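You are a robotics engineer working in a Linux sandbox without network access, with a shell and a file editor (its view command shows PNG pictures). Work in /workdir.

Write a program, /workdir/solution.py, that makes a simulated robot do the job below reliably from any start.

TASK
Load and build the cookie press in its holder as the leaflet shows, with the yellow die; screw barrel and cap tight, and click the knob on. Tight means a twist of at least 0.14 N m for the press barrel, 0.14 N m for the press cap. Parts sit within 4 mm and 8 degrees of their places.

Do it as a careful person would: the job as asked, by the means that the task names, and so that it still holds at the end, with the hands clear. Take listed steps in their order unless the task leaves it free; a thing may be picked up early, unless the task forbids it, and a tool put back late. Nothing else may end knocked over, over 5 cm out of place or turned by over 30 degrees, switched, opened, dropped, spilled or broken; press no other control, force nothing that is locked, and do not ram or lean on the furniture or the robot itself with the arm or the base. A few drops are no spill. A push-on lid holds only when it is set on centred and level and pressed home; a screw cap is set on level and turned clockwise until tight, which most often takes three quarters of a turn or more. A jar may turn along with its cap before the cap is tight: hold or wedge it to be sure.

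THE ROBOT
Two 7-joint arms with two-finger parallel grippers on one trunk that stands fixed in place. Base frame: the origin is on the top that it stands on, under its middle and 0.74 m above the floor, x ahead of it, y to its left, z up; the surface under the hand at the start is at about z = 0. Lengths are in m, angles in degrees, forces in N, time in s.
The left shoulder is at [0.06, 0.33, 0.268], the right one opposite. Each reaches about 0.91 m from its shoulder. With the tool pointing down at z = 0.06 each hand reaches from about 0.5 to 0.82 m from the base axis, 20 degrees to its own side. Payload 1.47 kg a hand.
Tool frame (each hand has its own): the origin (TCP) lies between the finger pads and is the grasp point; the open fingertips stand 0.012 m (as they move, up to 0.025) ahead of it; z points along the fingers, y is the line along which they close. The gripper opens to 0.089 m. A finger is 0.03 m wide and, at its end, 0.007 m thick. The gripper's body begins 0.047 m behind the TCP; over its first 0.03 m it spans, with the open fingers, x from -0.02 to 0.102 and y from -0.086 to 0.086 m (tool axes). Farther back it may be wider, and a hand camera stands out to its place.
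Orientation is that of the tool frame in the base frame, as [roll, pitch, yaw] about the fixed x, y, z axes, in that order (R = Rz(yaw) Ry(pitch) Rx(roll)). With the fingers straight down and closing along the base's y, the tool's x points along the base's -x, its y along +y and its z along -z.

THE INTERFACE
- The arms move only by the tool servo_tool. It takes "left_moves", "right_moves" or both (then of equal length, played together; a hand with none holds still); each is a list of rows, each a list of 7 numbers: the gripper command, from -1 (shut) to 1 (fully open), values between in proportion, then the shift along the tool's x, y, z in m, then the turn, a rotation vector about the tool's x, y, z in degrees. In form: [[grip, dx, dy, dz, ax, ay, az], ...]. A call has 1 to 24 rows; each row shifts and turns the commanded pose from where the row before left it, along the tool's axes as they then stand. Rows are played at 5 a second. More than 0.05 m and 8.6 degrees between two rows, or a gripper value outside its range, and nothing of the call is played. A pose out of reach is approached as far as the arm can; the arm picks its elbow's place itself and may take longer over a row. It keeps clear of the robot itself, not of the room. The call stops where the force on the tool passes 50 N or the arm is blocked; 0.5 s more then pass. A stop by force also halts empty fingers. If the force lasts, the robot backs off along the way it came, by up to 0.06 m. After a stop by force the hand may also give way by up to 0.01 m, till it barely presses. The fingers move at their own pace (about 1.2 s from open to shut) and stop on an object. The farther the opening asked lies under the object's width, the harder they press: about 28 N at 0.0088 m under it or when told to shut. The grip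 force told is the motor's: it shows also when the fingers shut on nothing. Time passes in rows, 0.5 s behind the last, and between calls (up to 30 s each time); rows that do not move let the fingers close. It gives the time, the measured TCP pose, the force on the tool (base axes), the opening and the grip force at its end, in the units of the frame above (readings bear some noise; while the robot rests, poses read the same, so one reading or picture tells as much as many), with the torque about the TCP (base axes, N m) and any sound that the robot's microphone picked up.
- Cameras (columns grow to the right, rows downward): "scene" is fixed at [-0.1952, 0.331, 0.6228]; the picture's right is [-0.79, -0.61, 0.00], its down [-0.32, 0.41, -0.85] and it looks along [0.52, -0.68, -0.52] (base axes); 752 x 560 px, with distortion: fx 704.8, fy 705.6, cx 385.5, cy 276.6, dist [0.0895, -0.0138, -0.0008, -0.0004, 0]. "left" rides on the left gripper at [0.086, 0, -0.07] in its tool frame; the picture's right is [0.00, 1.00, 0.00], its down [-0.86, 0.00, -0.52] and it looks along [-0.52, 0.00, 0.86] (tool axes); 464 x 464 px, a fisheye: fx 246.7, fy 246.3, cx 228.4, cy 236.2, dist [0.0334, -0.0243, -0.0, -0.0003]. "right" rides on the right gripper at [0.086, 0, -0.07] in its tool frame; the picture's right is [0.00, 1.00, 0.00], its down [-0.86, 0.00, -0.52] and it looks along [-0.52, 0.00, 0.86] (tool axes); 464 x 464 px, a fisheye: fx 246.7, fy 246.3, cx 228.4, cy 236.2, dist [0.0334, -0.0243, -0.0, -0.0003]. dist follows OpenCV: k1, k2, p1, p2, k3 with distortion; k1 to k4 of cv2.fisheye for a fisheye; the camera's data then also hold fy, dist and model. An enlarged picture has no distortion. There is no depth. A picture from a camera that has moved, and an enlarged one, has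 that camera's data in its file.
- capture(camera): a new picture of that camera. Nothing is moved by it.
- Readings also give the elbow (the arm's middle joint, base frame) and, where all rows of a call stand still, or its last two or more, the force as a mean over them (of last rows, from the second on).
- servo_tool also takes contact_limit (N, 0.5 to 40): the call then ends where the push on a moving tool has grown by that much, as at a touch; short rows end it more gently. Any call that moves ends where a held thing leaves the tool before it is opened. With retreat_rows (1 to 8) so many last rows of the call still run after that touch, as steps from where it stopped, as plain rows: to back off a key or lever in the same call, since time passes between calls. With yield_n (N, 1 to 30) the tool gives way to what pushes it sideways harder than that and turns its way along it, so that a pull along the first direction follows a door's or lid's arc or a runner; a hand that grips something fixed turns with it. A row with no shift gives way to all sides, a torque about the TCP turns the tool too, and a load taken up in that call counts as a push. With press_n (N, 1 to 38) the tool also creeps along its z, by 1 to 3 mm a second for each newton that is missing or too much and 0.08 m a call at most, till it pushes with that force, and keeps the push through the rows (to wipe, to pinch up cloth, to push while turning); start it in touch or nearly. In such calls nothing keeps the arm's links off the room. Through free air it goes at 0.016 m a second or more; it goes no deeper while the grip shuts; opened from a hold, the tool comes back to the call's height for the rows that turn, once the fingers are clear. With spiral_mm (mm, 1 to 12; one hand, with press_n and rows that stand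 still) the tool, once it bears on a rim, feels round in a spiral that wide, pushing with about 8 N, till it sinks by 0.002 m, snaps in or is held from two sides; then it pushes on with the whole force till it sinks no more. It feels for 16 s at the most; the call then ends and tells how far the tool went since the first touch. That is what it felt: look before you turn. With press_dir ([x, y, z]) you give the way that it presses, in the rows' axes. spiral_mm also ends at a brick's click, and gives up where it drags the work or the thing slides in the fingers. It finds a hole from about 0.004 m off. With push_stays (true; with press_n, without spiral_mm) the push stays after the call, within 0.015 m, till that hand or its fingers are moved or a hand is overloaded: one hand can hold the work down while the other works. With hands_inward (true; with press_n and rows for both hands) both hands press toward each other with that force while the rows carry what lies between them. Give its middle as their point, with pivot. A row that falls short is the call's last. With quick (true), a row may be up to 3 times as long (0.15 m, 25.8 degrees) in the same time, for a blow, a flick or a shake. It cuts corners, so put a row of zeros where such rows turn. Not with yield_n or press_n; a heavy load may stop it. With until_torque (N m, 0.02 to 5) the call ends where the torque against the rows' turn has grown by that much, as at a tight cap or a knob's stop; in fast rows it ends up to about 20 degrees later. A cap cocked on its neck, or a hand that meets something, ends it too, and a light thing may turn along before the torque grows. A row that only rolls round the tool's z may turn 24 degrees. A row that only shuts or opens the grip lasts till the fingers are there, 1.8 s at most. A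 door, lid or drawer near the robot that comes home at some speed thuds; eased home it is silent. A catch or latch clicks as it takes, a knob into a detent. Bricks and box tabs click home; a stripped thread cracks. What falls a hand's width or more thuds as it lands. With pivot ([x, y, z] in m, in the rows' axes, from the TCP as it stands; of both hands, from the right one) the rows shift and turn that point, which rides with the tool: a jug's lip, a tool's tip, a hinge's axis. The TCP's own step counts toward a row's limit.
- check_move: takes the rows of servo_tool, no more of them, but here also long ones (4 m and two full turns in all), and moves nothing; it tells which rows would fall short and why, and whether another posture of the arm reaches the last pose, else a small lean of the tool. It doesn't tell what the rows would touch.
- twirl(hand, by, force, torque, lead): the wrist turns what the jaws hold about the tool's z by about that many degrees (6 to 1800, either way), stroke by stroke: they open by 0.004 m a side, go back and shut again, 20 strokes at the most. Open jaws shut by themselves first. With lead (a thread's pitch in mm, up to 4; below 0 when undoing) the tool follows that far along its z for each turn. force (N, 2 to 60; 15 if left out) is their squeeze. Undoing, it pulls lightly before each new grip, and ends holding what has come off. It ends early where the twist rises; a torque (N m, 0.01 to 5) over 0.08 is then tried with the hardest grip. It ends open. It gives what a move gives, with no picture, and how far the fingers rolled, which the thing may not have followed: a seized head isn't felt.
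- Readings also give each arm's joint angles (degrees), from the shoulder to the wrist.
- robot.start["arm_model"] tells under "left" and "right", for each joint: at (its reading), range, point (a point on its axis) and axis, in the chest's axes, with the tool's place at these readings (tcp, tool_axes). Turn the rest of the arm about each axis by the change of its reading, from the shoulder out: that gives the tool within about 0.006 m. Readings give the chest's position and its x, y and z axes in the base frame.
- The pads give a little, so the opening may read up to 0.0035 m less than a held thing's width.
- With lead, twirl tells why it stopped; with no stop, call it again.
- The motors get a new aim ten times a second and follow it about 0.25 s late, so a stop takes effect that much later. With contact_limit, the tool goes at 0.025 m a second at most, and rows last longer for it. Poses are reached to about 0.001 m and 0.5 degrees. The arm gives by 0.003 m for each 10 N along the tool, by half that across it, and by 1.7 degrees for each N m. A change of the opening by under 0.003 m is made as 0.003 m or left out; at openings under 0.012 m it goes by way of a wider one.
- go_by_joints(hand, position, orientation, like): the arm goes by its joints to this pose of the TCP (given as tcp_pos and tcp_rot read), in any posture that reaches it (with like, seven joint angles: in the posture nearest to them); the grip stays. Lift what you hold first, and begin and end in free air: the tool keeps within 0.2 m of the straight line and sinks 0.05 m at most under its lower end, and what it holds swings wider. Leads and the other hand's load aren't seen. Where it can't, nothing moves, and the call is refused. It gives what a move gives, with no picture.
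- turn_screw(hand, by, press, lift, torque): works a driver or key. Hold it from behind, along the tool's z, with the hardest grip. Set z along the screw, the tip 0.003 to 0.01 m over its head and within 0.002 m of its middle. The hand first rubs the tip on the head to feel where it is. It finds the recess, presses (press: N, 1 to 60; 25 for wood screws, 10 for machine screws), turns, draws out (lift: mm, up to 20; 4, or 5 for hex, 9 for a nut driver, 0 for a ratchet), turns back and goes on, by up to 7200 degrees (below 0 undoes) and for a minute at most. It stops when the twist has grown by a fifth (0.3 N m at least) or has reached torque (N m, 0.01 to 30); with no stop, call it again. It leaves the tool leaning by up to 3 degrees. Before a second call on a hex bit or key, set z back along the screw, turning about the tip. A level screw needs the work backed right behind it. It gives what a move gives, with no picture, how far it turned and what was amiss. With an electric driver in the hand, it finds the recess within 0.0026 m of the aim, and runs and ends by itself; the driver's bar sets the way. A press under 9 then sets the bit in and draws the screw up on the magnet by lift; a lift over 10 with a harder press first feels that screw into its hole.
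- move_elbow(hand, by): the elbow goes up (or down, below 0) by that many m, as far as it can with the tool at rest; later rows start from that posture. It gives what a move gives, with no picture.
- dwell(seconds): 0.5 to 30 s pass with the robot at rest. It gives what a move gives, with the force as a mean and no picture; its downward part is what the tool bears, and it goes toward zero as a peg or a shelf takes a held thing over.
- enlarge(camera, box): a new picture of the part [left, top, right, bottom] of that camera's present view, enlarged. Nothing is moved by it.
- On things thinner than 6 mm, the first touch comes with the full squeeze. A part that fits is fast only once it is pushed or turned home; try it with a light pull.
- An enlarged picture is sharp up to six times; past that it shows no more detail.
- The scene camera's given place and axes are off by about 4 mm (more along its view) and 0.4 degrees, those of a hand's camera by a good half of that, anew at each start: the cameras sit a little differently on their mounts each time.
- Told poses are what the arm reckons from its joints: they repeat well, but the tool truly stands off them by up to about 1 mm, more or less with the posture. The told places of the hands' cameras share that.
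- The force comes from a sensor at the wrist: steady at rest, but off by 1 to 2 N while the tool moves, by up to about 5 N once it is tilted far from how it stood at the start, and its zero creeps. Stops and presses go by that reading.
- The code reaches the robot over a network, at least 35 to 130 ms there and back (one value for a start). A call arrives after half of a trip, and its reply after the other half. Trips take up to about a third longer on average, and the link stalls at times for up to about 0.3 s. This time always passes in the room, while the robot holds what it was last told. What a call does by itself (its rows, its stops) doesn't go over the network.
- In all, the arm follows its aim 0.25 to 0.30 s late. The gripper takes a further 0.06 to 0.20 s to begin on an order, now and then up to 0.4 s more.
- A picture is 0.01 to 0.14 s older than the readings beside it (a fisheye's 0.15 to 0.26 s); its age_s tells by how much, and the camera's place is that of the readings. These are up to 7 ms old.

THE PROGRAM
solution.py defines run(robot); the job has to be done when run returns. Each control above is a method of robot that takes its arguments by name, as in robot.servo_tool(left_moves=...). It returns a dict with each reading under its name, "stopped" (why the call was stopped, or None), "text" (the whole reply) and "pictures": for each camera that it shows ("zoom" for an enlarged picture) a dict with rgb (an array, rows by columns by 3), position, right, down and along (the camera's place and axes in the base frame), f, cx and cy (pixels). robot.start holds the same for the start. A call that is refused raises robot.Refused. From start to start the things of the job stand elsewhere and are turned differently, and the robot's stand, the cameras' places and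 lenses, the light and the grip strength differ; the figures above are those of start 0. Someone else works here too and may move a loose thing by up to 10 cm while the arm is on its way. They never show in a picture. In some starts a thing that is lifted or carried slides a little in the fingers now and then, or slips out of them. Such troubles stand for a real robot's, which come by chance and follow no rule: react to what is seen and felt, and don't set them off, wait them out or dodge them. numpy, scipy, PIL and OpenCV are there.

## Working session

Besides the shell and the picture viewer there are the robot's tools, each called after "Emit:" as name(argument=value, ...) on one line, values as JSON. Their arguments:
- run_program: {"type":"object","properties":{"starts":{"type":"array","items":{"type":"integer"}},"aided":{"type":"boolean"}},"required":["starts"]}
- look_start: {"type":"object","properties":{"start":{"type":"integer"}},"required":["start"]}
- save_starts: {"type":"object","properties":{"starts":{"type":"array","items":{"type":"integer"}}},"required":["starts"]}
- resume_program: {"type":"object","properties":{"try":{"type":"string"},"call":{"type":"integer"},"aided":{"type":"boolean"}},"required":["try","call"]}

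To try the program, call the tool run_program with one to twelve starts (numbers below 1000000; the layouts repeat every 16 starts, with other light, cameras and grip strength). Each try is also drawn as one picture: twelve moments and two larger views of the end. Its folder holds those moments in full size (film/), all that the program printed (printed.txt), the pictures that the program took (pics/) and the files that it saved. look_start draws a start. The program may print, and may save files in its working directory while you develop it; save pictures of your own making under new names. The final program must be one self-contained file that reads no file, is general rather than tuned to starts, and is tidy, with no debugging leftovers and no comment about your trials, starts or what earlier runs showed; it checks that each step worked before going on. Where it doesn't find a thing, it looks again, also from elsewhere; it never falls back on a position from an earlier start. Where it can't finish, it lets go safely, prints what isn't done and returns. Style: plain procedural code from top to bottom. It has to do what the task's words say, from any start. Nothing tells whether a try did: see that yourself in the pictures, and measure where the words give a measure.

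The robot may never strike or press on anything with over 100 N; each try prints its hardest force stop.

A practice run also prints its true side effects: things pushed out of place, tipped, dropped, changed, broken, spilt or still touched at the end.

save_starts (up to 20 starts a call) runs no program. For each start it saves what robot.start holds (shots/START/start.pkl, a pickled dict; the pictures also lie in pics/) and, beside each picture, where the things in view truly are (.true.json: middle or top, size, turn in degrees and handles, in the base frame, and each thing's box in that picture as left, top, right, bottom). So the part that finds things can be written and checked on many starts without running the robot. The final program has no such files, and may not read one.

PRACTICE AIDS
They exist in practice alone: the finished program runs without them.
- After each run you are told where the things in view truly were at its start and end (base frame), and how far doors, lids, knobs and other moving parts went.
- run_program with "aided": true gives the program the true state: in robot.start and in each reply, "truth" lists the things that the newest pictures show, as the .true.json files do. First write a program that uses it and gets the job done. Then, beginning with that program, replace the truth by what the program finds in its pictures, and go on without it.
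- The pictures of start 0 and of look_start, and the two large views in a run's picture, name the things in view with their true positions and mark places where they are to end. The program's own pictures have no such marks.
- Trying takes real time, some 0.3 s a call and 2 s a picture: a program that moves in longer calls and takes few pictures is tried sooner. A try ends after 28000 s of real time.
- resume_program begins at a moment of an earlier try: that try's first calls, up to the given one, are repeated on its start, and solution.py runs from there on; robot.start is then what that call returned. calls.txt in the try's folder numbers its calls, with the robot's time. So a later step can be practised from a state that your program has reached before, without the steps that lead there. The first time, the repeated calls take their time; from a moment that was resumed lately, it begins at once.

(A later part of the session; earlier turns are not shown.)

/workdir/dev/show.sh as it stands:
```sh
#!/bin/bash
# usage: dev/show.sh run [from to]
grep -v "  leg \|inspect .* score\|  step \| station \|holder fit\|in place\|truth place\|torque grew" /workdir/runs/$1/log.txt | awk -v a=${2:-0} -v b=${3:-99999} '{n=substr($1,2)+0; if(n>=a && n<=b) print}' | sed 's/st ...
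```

Emit:
run_program(starts=[0,1,2,3,4,5,6,8,9,10,11,12], aided=true)

```text
start 0: the program ran to its end; ended at 1212 s after 816 calls; force stops 0; side effects: none; picture: runs/043_start0/film.png
truly, at the start (base frame, m): press ring middle [0.185, -0.293, 0.011], turned -126.0 degrees; press die middle [0.368, -0.064, 0.004], turned 123.0 degrees; cocoa dough middle [0.19, -0.15, 0.014], turned -85.0 degrees; vanilla dough middle [0.412, -0.24, 0.014], turned -43.0 degrees; press piston middle [0.399, -0.316, 0.035], turned -55.0 degrees; press barrel middle [0.457, 0.0, 0.022], turned 82.0 degrees; press cap middle [0.436, -0.16, 0.008], turned 4.0 degrees; press knob middle [0.142, -0.44, 0.012], turned -118.0 degrees; press die middle [0.343, 0.01, 0.004], turned -90.0 degrees; press die middle [0.258, 0.01, 0.004], turned -90.0 degrees; leaflet middle [0.625, -0.188, 0.133], turned -90.0 degrees; round mould cup middle [0.408, 0.145, 0.015], turned -90.0 degrees; hexagon mould cup middle [0.328, 0.145, 0.015], turned -106.0 degrees; square mould cup middle [0.248, 0.153, 0.015], turned -98.0 degrees; mould button middle [0.438, 0.23, 0.008], turned -90.0 degrees; mould button middle [0.243, 0.212, 0.008], turned -90.0 degrees
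truly, at the end (base frame, m): press ring middle [0.328, -0.19, 0.023], turned -32.0 degrees; press die middle [0.328, -0.19, 0.02], turned 55.0 degrees; cocoa dough middle [0.064, -0.019, 0.017], turned 126.0 degrees; vanilla dough middle [0.412, -0.24, 0.014], turned -43.0 degrees; press piston middle [0.399, -0.316, 0.035], turned -55.0 degrees; press barrel middle [0.328, -0.19, 0.069], turned 60.0 degrees; press cap middle [0.436, -0.16, 0.008], turned 4.0 degrees; press knob middle [0.142, -0.44, 0.012], turned -118.0 degrees; leaflet middle [0.622, 0.34, 0.133], turned -90.0 degrees; mould button middle [0.438, 0.23, 0.008], turned -90.0 degrees; mould spring middle [0.243, 0.33, 0.01], turned -90.0 degrees; mould button middle [0.243, 0.27, 0.008], turned -90.0 degrees; round mould cup middle [0.408, 0.145, 0.015], turned -90.0 degrees; hexagon mould cup middle [0.328, 0.145, 0.015], turned -106.0 degrees; mould button middle [0.243, 0.212, 0.008], turned -90.0 degrees; square stamp middle [0.408, 0.527, 0.032], turned -81.0 degrees
The die has slipped out
Looking for the die
Looking for the die
Looking for the die
The barrel has slipped out
Looking for the barrel
The cocoa has slipped out
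Looking for the cocoa
Looking for the cocoa
Looking for the cocoa
Looking for the cocoa
Looking for the cocoa
Looking for the cocoa
Looking for the cocoa
Looking for the cocoa
Looking for the cocoa
Looking for the cocoa
Looking for the cocoa
Looking for the cocoa
Looking for the cocoa
Looking for the cocoa
Looking for the cocoa
Looking for the cocoa
Not fitted: cocoa, vanilla, piston, cap, knob

start 1: the program crashed; ended at 173 s after 114 calls; force stops 0; side effects: none; picture: runs/043_start1/film.png
truly, at the start (base frame, m): press ring middle [0.216, -0.12, 0.011], turned -14.0 degrees; press die middle [0.305, -0.337, 0.004], turned -10.0 degrees; cocoa dough middle [0.418, -0.476, 0.014], turned 169.0 degrees; vanilla dough middle [0.229, -0.229, 0.014], turned 7.0 degrees; press piston middle [0.298, -0.492, 0.035], turned -47.0 degrees; press barrel middle [0.464, -0.187, 0.022], turned -6.0 degrees; press cap middle [0.386, -0.36, 0.008], turned 16.0 degrees; press knob middle [0.392, -0.094, 0.012], turned -23.0 degrees; press die middle [0.343, 0.01, 0.004], turned -90.0 degrees; leaflet middle [0.622, -0.19, 0.133], turned -90.0 degrees; press die middle [0.258, 0.01, 0.004], turned -90.0 degrees; round mould cup middle [0.408, 0.145, 0.015], turned -90.0 degrees; hexagon mould cup middle [0.328, 0.145, 0.015], turned -106.0 degrees; square mould cup middle [0.248, 0.153, 0.015], turned -98.0 degrees
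truly, at the end (base frame, m): press ring middle [0.328, -0.191, 0.023], turned -150.0 degrees; press die middle [0.305, -0.337, 0.004], turned -10.0 degrees; cocoa dough middle [0.418, -0.476, 0.014], turned 169.0 degrees; vanilla dough middle [0.229, -0.229, 0.014], turned 7.0 degrees; press piston middle [0.298, -0.492, 0.035], turned -47.0 degrees; press barrel middle [0.464, -0.187, 0.022], turned -6.0 degrees; press cap middle [0.386, -0.36, 0.008], turned 16.0 degrees; press knob middle [0.392, -0.094, 0.012], turned -23.0 degrees; press die middle [0.343, 0.01, 0.004], turned -90.0 degrees; press die middle [0.258, 0.01, 0.004], turned -90.0 degrees; leaflet middle [0.622, -0.19, 0.133], turned -90.0 degrees; hexagon mould cup middle [0.328, 0.145, 0.015], turned -106.0 degrees; round mould cup middle [0.408, 0.145, 0.015], turned -90.0 degrees; square mould cup middle [0.248, 0.153, 0.015], turned -98.0 degrees; mould button middle [0.243, 0.212, 0.008], turned -90.0 degrees; mould button middle [0.438, 0.23, 0.008], turned -90.0 degrees
Missed the ring
Looking for the ring
The ring has slipped out
Traceback (most recent call last):
  File "solution.py", line 1895, in run
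    if not any(fit_knob() if name == "knob" else fit(name) for _ in range(TRIES)):
           ~~~^^^^^^^^^^^^^^^^^^^^^^^^^^^^^^^^^^^^^^^^^^^^^^^^^^^^^^^^^^^^^^^^^^^
  File "solution.py", line 1895, in <genexpr>
    if not any(fit_knob() if name == "knob" else fit(name) for _ in range(TRIES)):
                                                 ~~~^^^^^^
  File "solution.py", line 2009, in fit
    return _fit(name)
  File "solution.py", line 1705, in fit
    station = put_in(name) if locate(name) else seek_in_press(name)
              ~~~~~~^^^^^^
  File "solution.py", line 1654, in put_in
    if lower_in(hand, R):
       ~~~~~~~~^^^^^^^^^
  File "solution.py", line 1547, in lower_in
    measure_slide(hand, R)
    ~~~~~~~~~~~~~^^^^^^^^^
  File "solution.py", line 1531, in measure_slide
    name, (origin, axes) = S["held"]
    ^^^^^^^^^^^^^^^^^^^^
TypeError: cannot unpack non-iterable NoneType object

start 2: the program ran to its end; ended at 854 s after 596 calls; force stops 0; side effects: none; picture: runs/043_start2/film.png
truly, at the start (base frame, m): press ring middle [0.16, -0.442, 0.011], turned -18.0 degrees; press die middle [0.283, -0.394, 0.004], turned 157.0 degrees; cocoa dough middle [0.43, -0.28, 0.014], turned -14.0 degrees; vanilla dough middle [0.359, -0.458, 0.014], turned 14.0 degrees; press piston middle [0.142, -0.259, 0.035], turned 35.0 degrees; press barrel middle [0.417, -0.182, 0.022], turned 83.0 degrees; press cap middle [0.389, -0.56, 0.008], turned 155.0 degrees; press knob middle [0.419, -0.378, 0.012], turned 19.0 degrees; round mould cup middle [0.408, 0.045, 0.015], turned -90.0 degrees; leaflet middle [0.614, -0.295, 0.133], turned -90.0 degrees; hexagon mould cup middle [0.328, 0.045, 0.015], turned -106.0 degrees; press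 die middle [0.343, -0.09, 0.004], turned -90.0 degrees; square mould cup middle [0.248, 0.053, 0.015], turned -98.0 degrees; press die middle [0.258, -0.09, 0.004], turned -90.0 degrees; mould button middle [0.438, 0.13, 0.008], turned -90.0 degrees; mould button middle [0.243, 0.112, 0.008], turned -90.0 degrees
truly, at the end (base frame, m): press ring middle [0.328, -0.29, 0.023], turned 88.0 degrees; press die middle [0.328, -0.29, 0.02], turned 130.0 degrees; cocoa dough middle [0.328, -0.289, 0.038], turned 173.0 degrees; vanilla dough middle [0.329, -0.29, 0.066], turned 46.0 degrees; press piston middle [0.327, -0.289, 0.115], turned -42.0 degrees; press barrel middle [0.328, -0.29, 0.069], turned 103.0 degrees; press cap middle [0.328, -0.29, 0.111], turned 168.0 degrees; press knob middle [0.327, -0.289, 0.152], turned 3.0 degrees; square stamp middle [0.408, 0.427, 0.032], turned -81.0 degrees; round stamp middle [0.328, 0.435, 0.032], turned -90.0 degrees; leaflet middle [0.622, 0.24, 0.133], turned -90.0 degrees; hexagon stamp middle [0.248, 0.435, 0.032], turned -72.0 degrees; mould spring middle [0.243, 0.23, 0.01], turned -90.0 degrees; mould button middle [0.438, 0.13, 0.008], turned -90.0 degrees; mould button middle [0.243, 0.17, 0.008], turned -90.0 degrees; mould button middle [0.243, 0.112, 0.008], turned -90.0 degrees
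The barrel has slipped out
Looking for the barrel
The barrel's thread doesn't take; turning it end for end
The press is built.

start 3: the program ran to its end; ended at 1012 s after 645 calls; force stops 0; side effects: cp barrel is still touched; picture: runs/043_start3/film.png
truly, at the start (base frame, m): press ring middle [0.361, -0.457, 0.011], turned 60.0 degrees; press die middle [0.42, -0.227, 0.004], turned -25.0 degrees; cocoa dough middle [0.196, -0.367, 0.014], turned 43.0 degrees; vanilla dough middle [0.466, -0.484, 0.014], turned 154.0 degrees; press piston middle [0.274, -0.413, 0.035], turned 18.0 degrees; press barrel middle [0.439, -0.35, 0.022], turned -164.0 degrees; press cap middle [0.315, -0.176, 0.008], turned -61.0 degrees; press knob middle [0.134, -0.428, 0.012], turned -107.0 degrees; round mould cup middle [0.408, 0.045, 0.015], turned -90.0 degrees; press die middle [0.343, -0.09, 0.004], turned -90.0 degrees; hexagon mould cup middle [0.328, 0.045, 0.015], turned -106.0 degrees; leaflet middle [0.622, -0.29, 0.133], turned -90.0 degrees; press die middle [0.258, -0.09, 0.004], turned -90.0 degrees; mould button middle [0.438, 0.13, 0.008], turned -90.0 degrees; square mould cup middle [0.248, 0.053, 0.015], turned -98.0 degrees; mould button middle [0.243, 0.112, 0.008], turned -90.0 degrees
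truly, at the end (base frame, m): press ring middle [0.328, -0.289, 0.023], turned -150.0 degrees; press die middle [0.327, -0.289, 0.02], turned -7.0 degrees; cocoa dough middle [0.196, -0.367, 0.014], turned 43.0 degrees; vanilla dough middle [0.466, -0.484, 0.014], turned 154.0 degrees; press piston middle [0.274, -0.413, 0.035], turned 18.0 degrees; press barrel middle [0.004, -0.074, 0.022], turned -72.0 degrees; press cap middle [0.315, -0.176, 0.008], turned -61.0 degrees; press knob middle [0.134, -0.428, 0.012], turned -107.0 degrees; square stamp middle [0.408, 0.427, 0.032], turned -81.0 degrees; round stamp middle [0.328, 0.435, 0.032], turned -90.0 degrees; leaflet middle [0.622, 0.24, 0.133], turned -90.0 degrees; hexagon stamp middle [0.248, 0.435, 0.032], turned -72.0 degrees; mould spring middle [0.243, 0.23, 0.01], turned -90.0 degrees; mould button middle [0.438, 0.13, 0.008], turned -90.0 degrees; mould button middle [0.243, 0.17, 0.008], turned -90.0 degrees; mould button middle [0.243, 0.112, 0.008], turned -90.0 degrees
The die has slipped out
Looking for the die
Looking for the die
Looking for the die
The barrel's thread doesn't take; turning it end for end
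The barrel has slipped out
Looking for the barrel
Looking for the barrel
Looking for the barrel
Looking for the barrel
Looking for the barrel
Looking for the barrel
Looking for the barrel
Looking for the barrel
Looking for the barrel
Looking for the barrel
Looking for the barrel
Looking for the barrel
Looking for the barrel
Looking for the barrel
Looking for the barrel
Looking for the barrel
Not fitted: barrel, cocoa, vanilla, piston, cap, knob

start 4: the program crashed; ended at 130 s after 80 calls; force stops 0; side effects: none; picture: runs/043_start4/film.png
truly, at the start (base frame, m): press ring middle [0.206, -0.125, 0.011], turned -94.0 degrees; press die middle [0.295, -0.284, 0.004], turned 19.0 degrees; cocoa dough middle [0.419, -0.391, 0.014], turned 144.0 degrees; vanilla dough middle [0.316, -0.374, 0.014], turned -115.0 degrees; press piston middle [0.418, -0.159, 0.035], turned 175.0 degrees; press barrel middle [0.424, 0.078, 0.022], turned 172.0 degrees; press cap middle [0.09, -0.22, 0.008], turned 94.0 degrees; press knob middle [0.319, -0.066, 0.012], turned -6.0 degrees; press die middle [0.343, 0.01, 0.004], turned -90.0 degrees; press die middle [0.258, 0.01, 0.004], turned -90.0 degrees; leaflet middle [0.602, -0.214, 0.133], turned -86.0 degrees; round mould cup middle [0.408, 0.145, 0.015], turned -90.0 degrees; hexagon mould cup middle [0.328, 0.145, 0.015], turned -106.0 degrees; square mould cup middle [0.248, 0.153, 0.015], turned -98.0 degrees; mould button middle [0.438, 0.23, 0.008], turned -90.0 degrees; mould button middle [0.243, 0.212, 0.008], turned -90.0 degrees
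truly, at the end (base frame, m): press ring middle [0.324, -0.186, 0.029], turned -42.0 degrees; press die middle [0.295, -0.284, 0.004], turned 19.0 degrees; cocoa dough middle [0.419, -0.391, 0.014], turned 144.0 degrees; vanilla dough middle [0.316, -0.374, 0.014], turned -115.0 degrees; press piston middle [0.418, -0.159, 0.035], turned 175.0 degrees; press barrel middle [0.424, 0.078, 0.022], turned 172.0 degrees; press cap middle [0.09, -0.22, 0.008], turned 94.0 degrees; press knob middle [0.319, -0.066, 0.012], turned -6.0 degrees; press die middle [0.343, 0.01, 0.004], turned -90.0 degrees; press die middle [0.258, 0.01, 0.004], turned -90.0 degrees; leaflet middle [0.602, -0.214, 0.133], turned -86.0 degrees; hexagon mould cup middle [0.328, 0.145, 0.015], turned -106.0 degrees; round mould cup middle [0.408, 0.145, 0.015], turned -90.0 degrees; square mould cup middle [0.248, 0.153, 0.015], turned -98.0 degrees; mould button middle [0.243, 0.212, 0.008], turned -90.0 degrees; mould button middle [0.438, 0.23, 0.008], turned -90.0 degrees
The ring has slipped out
Traceback (most recent call last):
  File "solution.py", line 1895, in run
    if not any(fit_knob() if name == "knob" else fit(name) for _ in range(TRIES)):
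           ~~~^^^^^^^^^^^^^^^^^^^^^^^^^^^^^^^^^^^^^^^^^^^^^^^^^^^^^^^^^^^^^^^^^^^
  File "solution.py", line 1895, in <genexpr>
    if not any(fit_knob() if name == "knob" else fit(name) for _ in range(TRIES)):
                                                 ~~~^^^^^^
  File "solution.py", line 2009, in fit
    return _fit(name)
  File "solution.py", line 1705, in fit
    station = put_in(name) if locate(name) else seek_in_press(name)
              ~~~~~~^^^^^^
  File "solution.py", line 1654, in put_in
    if lower_in(hand, R):
       ~~~~~~~~^^^^^^^^^
  File "solution.py", line 1547, in lower_in
    measure_slide(hand, R)
    ~~~~~~~~~~~~~^^^^^^^^^
  File "solution.py", line 1531, in measure_slide
    name, (origin, axes) = S["held"]
    ^^^^^^^^^^^^^^^^^^^^
TypeError: cannot unpack non-iterable NoneType object

start 5: the program crashed; ended at 795 s after 537 calls; force stops 0; side effects: cp piston is still touched; picture: runs/043_start5/film.png
truly, at the start (base frame, m): press ring middle [0.189, -0.07, 0.011], turned -123.0 degrees; press die middle [0.181, -0.31, 0.004], turned 64.0 degrees; cocoa dough middle [0.458, -0.259, 0.014], turned 133.0 degrees; vanilla dough middle [0.279, -0.399, 0.014], turned -164.0 degrees; press piston middle [0.453, -0.331, 0.035], turned -34.0 degrees; press barrel middle [0.301, -0.072, 0.022], turned 72.0 degrees; press cap middle [0.358, -0.43, 0.008], turned -169.0 degrees; press knob middle [0.441, -0.038, 0.012], turned -160.0 degrees; leaflet middle [0.603, -0.192, 0.133], turned -90.0 degrees; press die middle [0.343, 0.01, 0.004], turned -90.0 degrees; round mould cup middle [0.408, 0.145, 0.015], turned -90.0 degrees; press die middle [0.258, 0.01, 0.004], turned -90.0 degrees; hexagon mould cup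 middle [0.328, 0.145, 0.015], turned -106.0 degrees; mould button middle [0.438, 0.23, 0.008], turned -90.0 degrees; square mould cup middle [0.248, 0.153, 0.015], turned -98.0 degrees; mould button middle [0.243, 0.212, 0.008], turned -90.0 degrees
truly, at the end (base frame, m): press ring middle [0.328, -0.19, 0.023], turned 28.0 degrees; press die middle [0.328, -0.19, 0.02], turned 98.0 degrees; cocoa dough middle [0.328, -0.191, 0.038], turned 138.0 degrees; vanilla dough middle [0.33, -0.19, 0.066], turned -135.0 degrees; press piston middle [0.328, -0.189, 0.133], turned 2.0 degrees; press barrel middle [0.328, -0.19, 0.069], turned 71.0 degrees; press cap middle [0.328, -0.19, 0.111], turned -94.0 degrees; press knob middle [0.328, -0.189, 0.171], turned 158.0 degrees; press die middle [0.343, 0.01, 0.004], turned -90.0 degrees; press die middle [0.258, 0.01, 0.004], turned -90.0 degrees; leaflet middle [0.603, -0.192, 0.133], turned -90.0 degrees; hexagon mould cup middle [0.328, 0.145, 0.015], turned -106.0 degrees; round mould cup middle [0.408, 0.145, 0.015], turned -90.0 degrees; square mould cup middle [0.248, 0.153, 0.015], turned -98.0 degrees; mould button middle [0.243, 0.212, 0.008], turned -90.0 degrees; mould button middle [0.438, 0.23, 0.008], turned -90.0 degrees
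The piston has slipped out
Looking for the piston
Looking for the piston
Looking for the piston
The knob has slipped out
Traceback (most recent call last):
  File "solution.py", line 1895, in run
    if not any(fit_knob() if name == "knob" else fit(name) for _ in range(TRIES)):
           ~~~^^^^^^^^^^^^^^^^^^^^^^^^^^^^^^^^^^^^^^^^^^^^^^^^^^^^^^^^^^^^^^^^^^^
  File "solution.py", line 1895, in <genexpr>
    if not any(fit_knob() if name == "knob" else fit(name) for _ in range(TRIES)):
               ~~~~~~~~^^
  File "solution.py", line 2014, in fit_knob
    return _fit_knob()
  File "solution.py", line 1857, in fit_knob
    clicked = hand_rod_over(plan) and set_knob_on(plan) and click_knob(hand)
                                      ~~~~~~~~~~~^^^^^^
  File "solution.py", line 1813, in set_knob_on
    if lower_in(hand, plan["R"]) or not S["held"]:
       ~~~~~~~~^^^^^^^^^^^^^^^^^
  File "solution.py", line 1547, in lower_in
    measure_slide(hand, R)
    ~~~~~~~~~~~~~^^^^^^^^^
  File "solution.py", line 1531, in measure_slide
    name, (origin, axes) = S["held"]
    ^^^^^^^^^^^^^^^^^^^^
TypeError: cannot unpack non-iterable NoneType object

start 6: the program ran to its end; ended at 1552 s after 1053 calls; force stops 0; side effects: none; picture: runs/043_start6/film.png
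truly, at the start (base frame, m): press ring middle [0.376, 0.08, 0.011], turned -56.0 degrees; press die middle [0.246, -0.017, 0.004], turned 32.0 degrees; cocoa dough middle [0.141, -0.128, 0.014], turned 84.0 degrees; vanilla dough middle [0.275, -0.44, 0.014], turned -123.0 degrees; press piston middle [0.356, -0.309, 0.035], turned 135.0 degrees; press barrel middle [0.393, -0.225, 0.022], turned -149.0 degrees; press cap middle [0.405, -0.127, 0.008], turned 128.0 degrees; press knob middle [0.337, -0.001, 0.012], turned 51.0 degrees; press die middle [0.293, 0.06, 0.004], turned -90.0 degrees; leaflet middle [0.572, -0.14, 0.133], turned -90.0 degrees; round mould cup middle [0.358, 0.195, 0.015], turned -90.0 degrees; hexagon mould cup middle [0.278, 0.195, 0.015], turned -106.0 degrees; press die middle [0.208, 0.06, 0.004], turned -90.0 degrees; mould button middle [0.388, 0.28, 0.008], turned -90.0 degrees; square mould cup middle [0.198, 0.203, 0.015], turned -98.0 degrees; mould button middle [0.193, 0.262, 0.008], turned -90.0 degrees
truly, at the end (base frame, m): press ring middle [0.278, -0.139, 0.023], turned 90.0 degrees; press die middle [0.278, -0.139, 0.02], turned 48.0 degrees; cocoa dough middle [0.278, -0.139, 0.038], turned 164.0 degrees; vanilla dough middle [0.277, -0.14, 0.066], turned 117.0 degrees; press piston middle [0.278, -0.139, 0.115], turned 150.0 degrees; press barrel middle [0.278, -0.139, 0.069], turned -29.0 degrees; press cap middle [0.278, -0.139, 0.111], turned 129.0 degrees; press knob middle [0.278, -0.139, 0.152], turned -178.0 degrees; leaflet middle [0.572, 0.39, 0.133], turned -90.0 degrees; mould button middle [0.388, 0.28, 0.008], turned -90.0 degrees; round mould cup middle [0.358, 0.195, 0.015], turned -90.0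 degrees; hexagon mould cup middle [0.278, 0.195, 0.015], turned -106.0 degrees; mould button middle [0.193, 0.32, 0.008], turned -90.0 degrees; mould spring middle [0.193, 0.38, 0.01], turned -90.0 degrees; mould button middle [0.193, 0.262, 0.008], turned -90.0 degrees; square mould cup middle [0.198, 0.203, 0.015], turned -98.0 degrees
Missed the die
Looking for the die
The barrel's thread doesn't take; turning it end for end
The knob has slipped out
Looking for the knob
The press is built.

start 8: the program ran to its end; ended at 1128 s after 735 calls; force stops 0; side effects: none; picture: runs/043_start8/film.png
truly, at the start (base frame, m): press ring middle [0.135, -0.089, 0.011], turned 139.0 degrees; press die middle [0.331, -0.189, 0.004], turned -52.0 degrees; cocoa dough middle [0.366, -0.119, 0.014], turned 126.0 degrees; vanilla dough middle [0.247, -0.048, 0.014], turned 165.0 degrees; press piston middle [0.212, -0.297, 0.035], turned -79.0 degrees; press barrel middle [0.34, 0.064, 0.022], turned 100.0 degrees; press cap middle [0.029, -0.125, 0.008], turned 84.0 degrees; press knob middle [0.285, -0.489, 0.012], turned 4.0 degrees; leaflet middle [0.524, -0.185, 0.133], turned -90.0 degrees; press die middle [0.243, 0.01, 0.004], turned -90.0 degrees; round mould cup middle [0.308, 0.145, 0.015], turned -90.0 degrees; hexagon mould cup middle [0.228, 0.145, 0.015], turned -106.0 degrees; press die middle [0.158, 0.01, 0.004], turned -90.0 degrees; mould button middle [0.338, 0.23, 0.008], turned -90.0 degrees
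truly, at the end (base frame, m): press ring middle [0.228, -0.19, 0.023], turned -152.0 degrees; press die middle [0.228, -0.191, 0.02], turned -3.0 degrees; cocoa dough middle [0.228, -0.189, 0.038], turned 77.0 degrees; vanilla dough middle [0.227, -0.19, 0.066], turned 116.0 degrees; press piston middle [0.227, -0.189, 0.115], turned -110.0 degrees; press barrel middle [0.228, -0.19, 0.068], turned -158.0 degrees; press cap middle [0.228, -0.19, 0.11], turned -91.0 degrees; press knob middle [0.227, -0.189, 0.152], turned 34.0 degrees; leaflet middle [0.522, 0.34, 0.133], turned -90.0 degrees; mould button middle [0.338, 0.23, 0.008], turned -90.0 degrees; round mould cup middle [0.308, 0.145, 0.015], turned -90.0 degrees; square stamp middle [0.308, 0.527, 0.032], turned -81.0 degrees; hexagon mould cup middle [0.228, 0.145, 0.015], turned -106.0 degrees; mould spring middle [0.143, 0.33, 0.01], turned -90.0 degrees; mould button middle [0.143, 0.27, 0.008], turned -90.0 degrees; round stamp middle [0.228, 0.535, 0.032], turned -90.0 degrees
The barrel's thread doesn't take; turning it end for end
The piston has slipped out
Looking for the piston
Looking for the piston
Looking for the piston
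The cap has slipped out
Looking for the cap
The press is built.

start 9: the program ran to its end; ended at 603 s after 417 calls; force stops 0; side effects: none; picture: runs/043_start9/film.png
truly, at the start (base frame, m): press ring middle [0.434, 0.063, 0.011], turned -131.0 degrees; press die middle [0.411, -0.203, 0.004], turned 7.0 degrees; cocoa dough middle [0.443, -0.288, 0.014], turned 126.0 degrees; vanilla dough middle [0.242, -0.164, 0.014], turned 93.0 degrees; press piston middle [0.295, -0.368, 0.035], turned -111.0 degrees; press barrel middle [0.433, -0.04, 0.044], turned -90.0 degrees; press cap middle [0.255, -0.092, 0.008], turned -177.0 degrees; press knob middle [0.339, -0.298, 0.012], turned -153.0 degrees; leaflet middle [0.603, -0.125, 0.133], turned -94.0 degrees; press die middle [0.343, 0.01, 0.004], turned -90.0 degrees; round mould cup middle [0.408, 0.145, 0.015], turned -90.0 degrees; press die middle [0.258, 0.01, 0.004], turned -90.0 degrees; hexagon mould cup middle [0.328, 0.145, 0.015], turned -106.0 degrees; mould button middle [0.438, 0.23, 0.008], turned -90.0 degrees; square mould cup middle [0.248, 0.153, 0.015], turned -98.0 degrees; mould button middle [0.243, 0.212, 0.008], turned -90.0 degrees
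truly, at the end (base frame, m): press ring middle [0.328, -0.19, 0.023], turned 88.0 degrees; press die middle [0.328, -0.19, 0.02], turned -178.0 degrees; cocoa dough middle [0.33, -0.191, 0.038], turned -46.0 degrees; vanilla dough middle [0.328, -0.19, 0.066], turned 108.0 degrees; press piston middle [0.329, -0.189, 0.115], turned -126.0 degrees; press barrel middle [0.328, -0.19, 0.069], turned 106.0 degrees; press cap middle [0.328, -0.19, 0.111], turned 155.0 degrees; press knob middle [0.329, -0.189, 0.152], turned 147.0 degrees; leaflet middle [0.622, 0.34, 0.133], turned -90.0 degrees; mould button middle [0.438, 0.23, 0.008], turned -90.0 degrees; mould spring middle [0.243, 0.33, 0.01], turned -90.0 degrees; mould button middle [0.243, 0.27, 0.008], turned -90.0 degrees; round mould cup middle [0.408, 0.145, 0.015], turned -90.0 degrees; hexagon mould cup middle [0.328, 0.145, 0.015], turned -106.0 degrees; mould button middle [0.243, 0.212, 0.008], turned -90.0 degrees; square stamp middle [0.408, 0.527, 0.032], turned -81.0 degrees
The press is built.

start 10: the program crashed; ended at 115 s after 76 calls; force stops 0; side effects: none; picture: runs/043_start10/film.png
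truly, at the start (base frame, m): press ring middle [0.145, -0.05, 0.011], turned -62.0 degrees; press die middle [0.063, -0.176, 0.004], turned -164.0 degrees; cocoa dough middle [0.081, 0.084, 0.014], turned 72.0 degrees; vanilla dough middle [0.367, -0.186, 0.014], turned -169.0 degrees; press piston middle [0.358, -0.273, 0.035], turned -68.0 degrees; press barrel middle [0.341, 0.042, 0.022], turned -24.0 degrees; press cap middle [0.31, -0.413, 0.008], turned -80.0 degrees; press knob middle [0.265, -0.231, 0.012], turned 99.0 degrees; leaflet middle [0.525, -0.162, 0.133], turned -90.0 degrees; press die middle [0.243, 0.06, 0.004], turned -90.0 degrees; round mould cup middle [0.308, 0.195, 0.015], turned -90.0 degrees; hexagon mould cup middle [0.228, 0.195, 0.015], turned -106.0 degrees; mould button middle [0.338, 0.28, 0.008], turned -90.0 degrees; press die middle [0.158, 0.06, 0.004], turned -90.0 degrees
truly, at the end (base frame, m): press ring middle [0.228, -0.141, 0.023], turned -90.0 degrees; press die middle [0.063, -0.176, 0.004], turned -164.0 degrees; cocoa dough middle [0.081, 0.084, 0.014], turned 72.0 degrees; vanilla dough middle [0.367, -0.186, 0.014], turned -169.0 degrees; press piston middle [0.358, -0.273, 0.035], turned -68.0 degrees; press barrel middle [0.341, 0.042, 0.022], turned -24.0 degrees; press cap middle [0.31, -0.413, 0.008], turned -80.0 degrees; press knob middle [0.265, -0.231, 0.012], turned 99.0 degrees; press die middle [0.243, 0.06, 0.004], turned -90.0 degrees; press die middle [0.158, 0.06, 0.004], turned -90.0 degrees; leaflet middle [0.522, 0.39, 0.133], turned -90.0 degrees; leaflet middle [0.525, -0.162, 0.133], turned -90.0 degrees; mould button middle [0.338, 0.28, 0.008], turned -90.0 degrees; hexagon mould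 cup middle [0.228, 0.195, 0.015], turned -106.0 degrees; round mould cup middle [0.308, 0.195, 0.015], turned -90.0 degrees; square mould cup middle [0.148, 0.203, 0.015], turned -98.0 degrees
The ring has slipped out
Traceback (most recent call last):
  File "solution.py", line 1895, in run
    if not any(fit_knob() if name == "knob" else fit(name) for _ in range(TRIES)):
           ~~~^^^^^^^^^^^^^^^^^^^^^^^^^^^^^^^^^^^^^^^^^^^^^^^^^^^^^^^^^^^^^^^^^^^
  File "solution.py", line 1895, in <genexpr>
    if not any(fit_knob() if name == "knob" else fit(name) for _ in range(TRIES)):
                                                 ~~~^^^^^^
  File "solution.py", line 2009, in fit
    return _fit(name)
  File "solution.py", line 1705, in fit
    station = put_in(name) if locate(name) else seek_in_press(name)
              ~~~~~~^^^^^^
  File "solution.py", line 1654, in put_in
    if lower_in(hand, R):
       ~~~~~~~~^^^^^^^^^
  File "solution.py", line 1547, in lower_in
    measure_slide(hand, R)
    ~~~~~~~~~~~~~^^^^^^^^^
  File "solution.py", line 1531, in measure_slide
    name, (origin, axes) = S["held"]
    ^^^^^^^^^^^^^^^^^^^^
TypeError: cannot unpack non-iterable NoneType object

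start 11: the program ran to its end; ended at 1261 s after 797 calls; force stops 0; side effects: none; picture: runs/043_start11/film.png
truly, at the start (base frame, m): press ring middle [0.173, -0.149, 0.011], turned 8.0 degrees; press die middle [0.264, -0.085, 0.004], turned 157.0 degrees; cocoa dough middle [0.392, -0.148, 0.014], turned -108.0 degrees; vanilla dough middle [0.189, -0.282, 0.014], turned 43.0 degrees; press piston middle [0.273, -0.374, 0.035], turned 162.0 degrees; press barrel middle [0.387, 0.01, 0.022], turned 158.0 degrees; press cap middle [0.417, -0.273, 0.008], turned -145.0 degrees; press knob middle [0.188, -0.356, 0.012], turned -51.0 degrees; leaflet middle [0.576, -0.161, 0.133], turned -90.0 degrees; press die middle [0.293, 0.01, 0.004], turned -90.0 degrees; round mould cup middle [0.358, 0.145, 0.015], turned -90.0 degrees; press die middle [0.208, 0.01, 0.004], turned -90.0 degrees; hexagon mould cup middle [0.278, 0.145, 0.015], turned -106.0 degrees; square mould cup middle [0.198, 0.153, 0.015], turned -98.0 degrees; mould button middle [0.388, 0.23, 0.008], turned -90.0 degrees
truly, at the end (base frame, m): press ring middle [0.278, -0.19, 0.023], turned -151.0 degrees; press die middle [0.278, -0.19, 0.02], turned -103.0 degrees; cocoa dough middle [0.278, -0.191, 0.038], turned -44.0 degrees; vanilla dough middle [0.278, -0.191, 0.066], turned 9.0 degrees; press piston middle [0.278, -0.189, 0.115], turned 146.0 degrees; press barrel middle [0.278, -0.19, 0.069], turned -82.0 degrees; press cap middle [0.278, -0.19, 0.111], turned 78.0 degrees; press knob middle [0.278, -0.189, 0.152], turned -21.0 degrees; leaflet middle [0.572, 0.34, 0.133], turned -90.0 degrees; mould button middle [0.388, 0.23, 0.008], turned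 -90.0 degrees; round mould cup middle [0.358, 0.145, 0.015], turned -90.0 degrees; mould spring middle [0.193, 0.33, 0.01], turned -90.0 degrees; square stamp middle [0.358, 0.527, 0.032], turned -81.0 degrees; mould button middle [0.193, 0.27, 0.008], turned -90.0 degrees; hexagon mould cup middle [0.278, 0.145, 0.015], turned -106.0 degrees; round stamp middle [0.278, 0.535, 0.032], turned -90.0 degrees
Missed the ring
Looking for the ring
The barrel's thread doesn't take; turning it end for end
The barrel has slipped out
Looking for the barrel
The barrel doesn't seat; taking it out again
Looking for the piston
The press is built.

start 12: the program ran to its end; ended at 1287 s after 888 calls; force stops 0; side effects: none; picture: runs/043_start12/film.png
truly, at the start (base frame, m): press ring middle [0.187, -0.106, 0.011], turned 106.0 degrees; press die middle [0.228, -0.207, 0.004], turned 31.0 degrees; cocoa dough middle [0.261, -0.121, 0.014], turned 48.0 degrees; vanilla dough middle [0.35, -0.334, 0.014], turned 153.0 degrees; press piston middle [0.19, -0.297, 0.035], turned -140.0 degrees; press barrel middle [0.424, -0.29, 0.022], turned -109.0 degrees; press cap middle [0.457, -0.15, 0.008], turned 162.0 degrees; press knob middle [0.32, -0.468, 0.012], turned 90.0 degrees; leaflet middle [0.622, -0.19, 0.133], turned -90.0 degrees; press die middle [0.343, 0.01, 0.004], turned -90.0 degrees; round mould cup middle [0.408, 0.145, 0.015], turned -90.0 degrees; press die middle [0.258, 0.01, 0.004], turned -90.0 degrees; hexagon mould cup middle [0.328, 0.145, 0.015], turned -106.0 degrees; mould button middle [0.438, 0.23, 0.008], turned -90.0 degrees; square mould cup middle [0.248, 0.153, 0.015], turned -98.0 degrees; mould button middle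 [0.243, 0.212, 0.008], turned -90.0 degrees
truly, at the end (base frame, m): press ring middle [0.328, -0.19, 0.023], turned 148.0 degrees; press die middle [0.328, -0.19, 0.02], turned 84.0 degrees; cocoa dough middle [0.327, -0.191, 0.038], turned 158.0 degrees; vanilla dough middle [0.328, -0.189, 0.066], turned -119.0 degrees; press piston middle [0.328, -0.189, 0.115], turned -123.0 degrees; press barrel middle [0.328, -0.19, 0.069], turned 49.0 degrees; press cap middle [0.328, -0.19, 0.111], turned -178.0 degrees; press knob middle [0.328, -0.189, 0.152], turned -37.0 degrees; leaflet middle [0.622, 0.34, 0.133], turned -90.0 degrees; mould button middle [0.438, 0.23, 0.008], turned -90.0 degrees; mould spring middle [0.243, 0.33, 0.01], turned -90.0 degrees; mould button middle [0.243, 0.27, 0.008], turned -90.0 degrees; round mould cup middle [0.408, 0.145, 0.015], turned -90.0 degrees; hexagon mould cup middle [0.328, 0.145, 0.015], turned -106.0 degrees; mould button middle [0.243, 0.212, 0.008], turned -90.0 degrees; square stamp middle [0.408, 0.527, 0.032], turned -81.0 degrees
The barrel has slipped out
Looking for the barrel
Looking for the barrel
Looking for the barrel
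Looking for the barrel
Looking for the barrel
Looking for the barrel
Looking for the barrel
Looking for the barrel
Looking for the barrel
Drawing the barrel into the open
Looking for the barrel
The barrel's thread doesn't take; turning it end for end
Missed the cocoa
Looking for the cocoa
The press is built.
```

```bash
cd /workdir; grep -H "INJECTED" runs/043_*/log.txt | sed 's#runs/##; s#/log.txt##'; echo; W=190 dev/show.sh 043_start0 255 380 | uniq -f1 | grep -v stroke
```

```text
043_start0:[122] INJECTED DROP die [ 330. -190.   63.]
043_start0:[356] INJECTED DROP cocoa [ 284. -182.  156.]
043_start1:[111] INJECTED DROP ring [ 328. -189.   58.]
043_start10:[73] INJECTED DROP ring [ 229. -139.   57.]
043_start11:[201] INJECTED DROP barrel [ 277. -191.   94.]
043_start11:[258] INJECTED DROP barrel [ 278. -190.  102.]
043_start2:[223] INJECTED DROP barrel [ 328. -290.  102.]
043_start3:[105] INJECTED DROP die [ 328. -289.   63.]
043_start3:[216] INJECTED DROP barrel [ 291. -248.  153.]
043_start4:[78] INJECTED DROP ring [ 327. -190.   58.]
043_start5:[303] INJECTED DROP piston [ 327. -190.  173.]
043_start5:[534] INJECTED DROP knob [ 328. -190.  206.]
043_start6:[565] INJECTED DROP knob [ 279. -269.  117.]
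043_start8:[384] INJECTED DROP piston [ 228. -190.  171.]
043_start8:[486] INJECTED DROP cap [  29. -124.  173.]

[258]    truth inspect barrel error [ 1.8 -0.3 -0.8] tilt 90 yaw -8.0 
[266] gripped r [0.4583, -0.0196, 0.0324] yaw -97.8 F [0.7, 0.8, -0.3] Tz -0.09 w 0.0452 27.0  
[271]    truth hold barrel error [-0.4 -1.   1.1] tilt 1 yaw 61.0 true slide [ 1.5 -0.2 -0.1]
[277] lowered barrel to 31.6 r [0.3341, -0.1827, 0.0829] yaw 60.1 F [0.9, 1.0, 0.2] Tz -0.06 w 0.0452 27.5 STOP17 
[284] felt barrel 6.7 r [0.3296, -0.1905, 0.1438] yaw 74.9 F [0.2, 0.6, 0.6] Tz 0.0 w 0.0382 0.1 STOP15 
[331] felt barrel 0.5 r [0.33, -0.1903, 0.1376] yaw -111.7 F [0.1, 0.6, 0.5] Tz 0.0 w 0.0374 0.0 STOP18 
[332] ==== cocoa 508.6
[332] pick cocoa left lean -0 [ 46.  13.  30. 117.  -8.  52.   6.]
[341]    truth inspect cocoa error [ 0.6 -1.2  0. ] tilt 0 yaw -85.0 
[352] gripped l [0.19, -0.151, 0.0416] yaw -75.0 F [0.2, 0.1, 0.6] Tz -0.01 w 0.0324 1.5  
[356] INJECTED DROP cocoa [ 284. -182.  156.]
[365] PRINT The cocoa has slipped out
[365] ==== cocoa 552.8
[365] PRINT Looking for the cocoa
```

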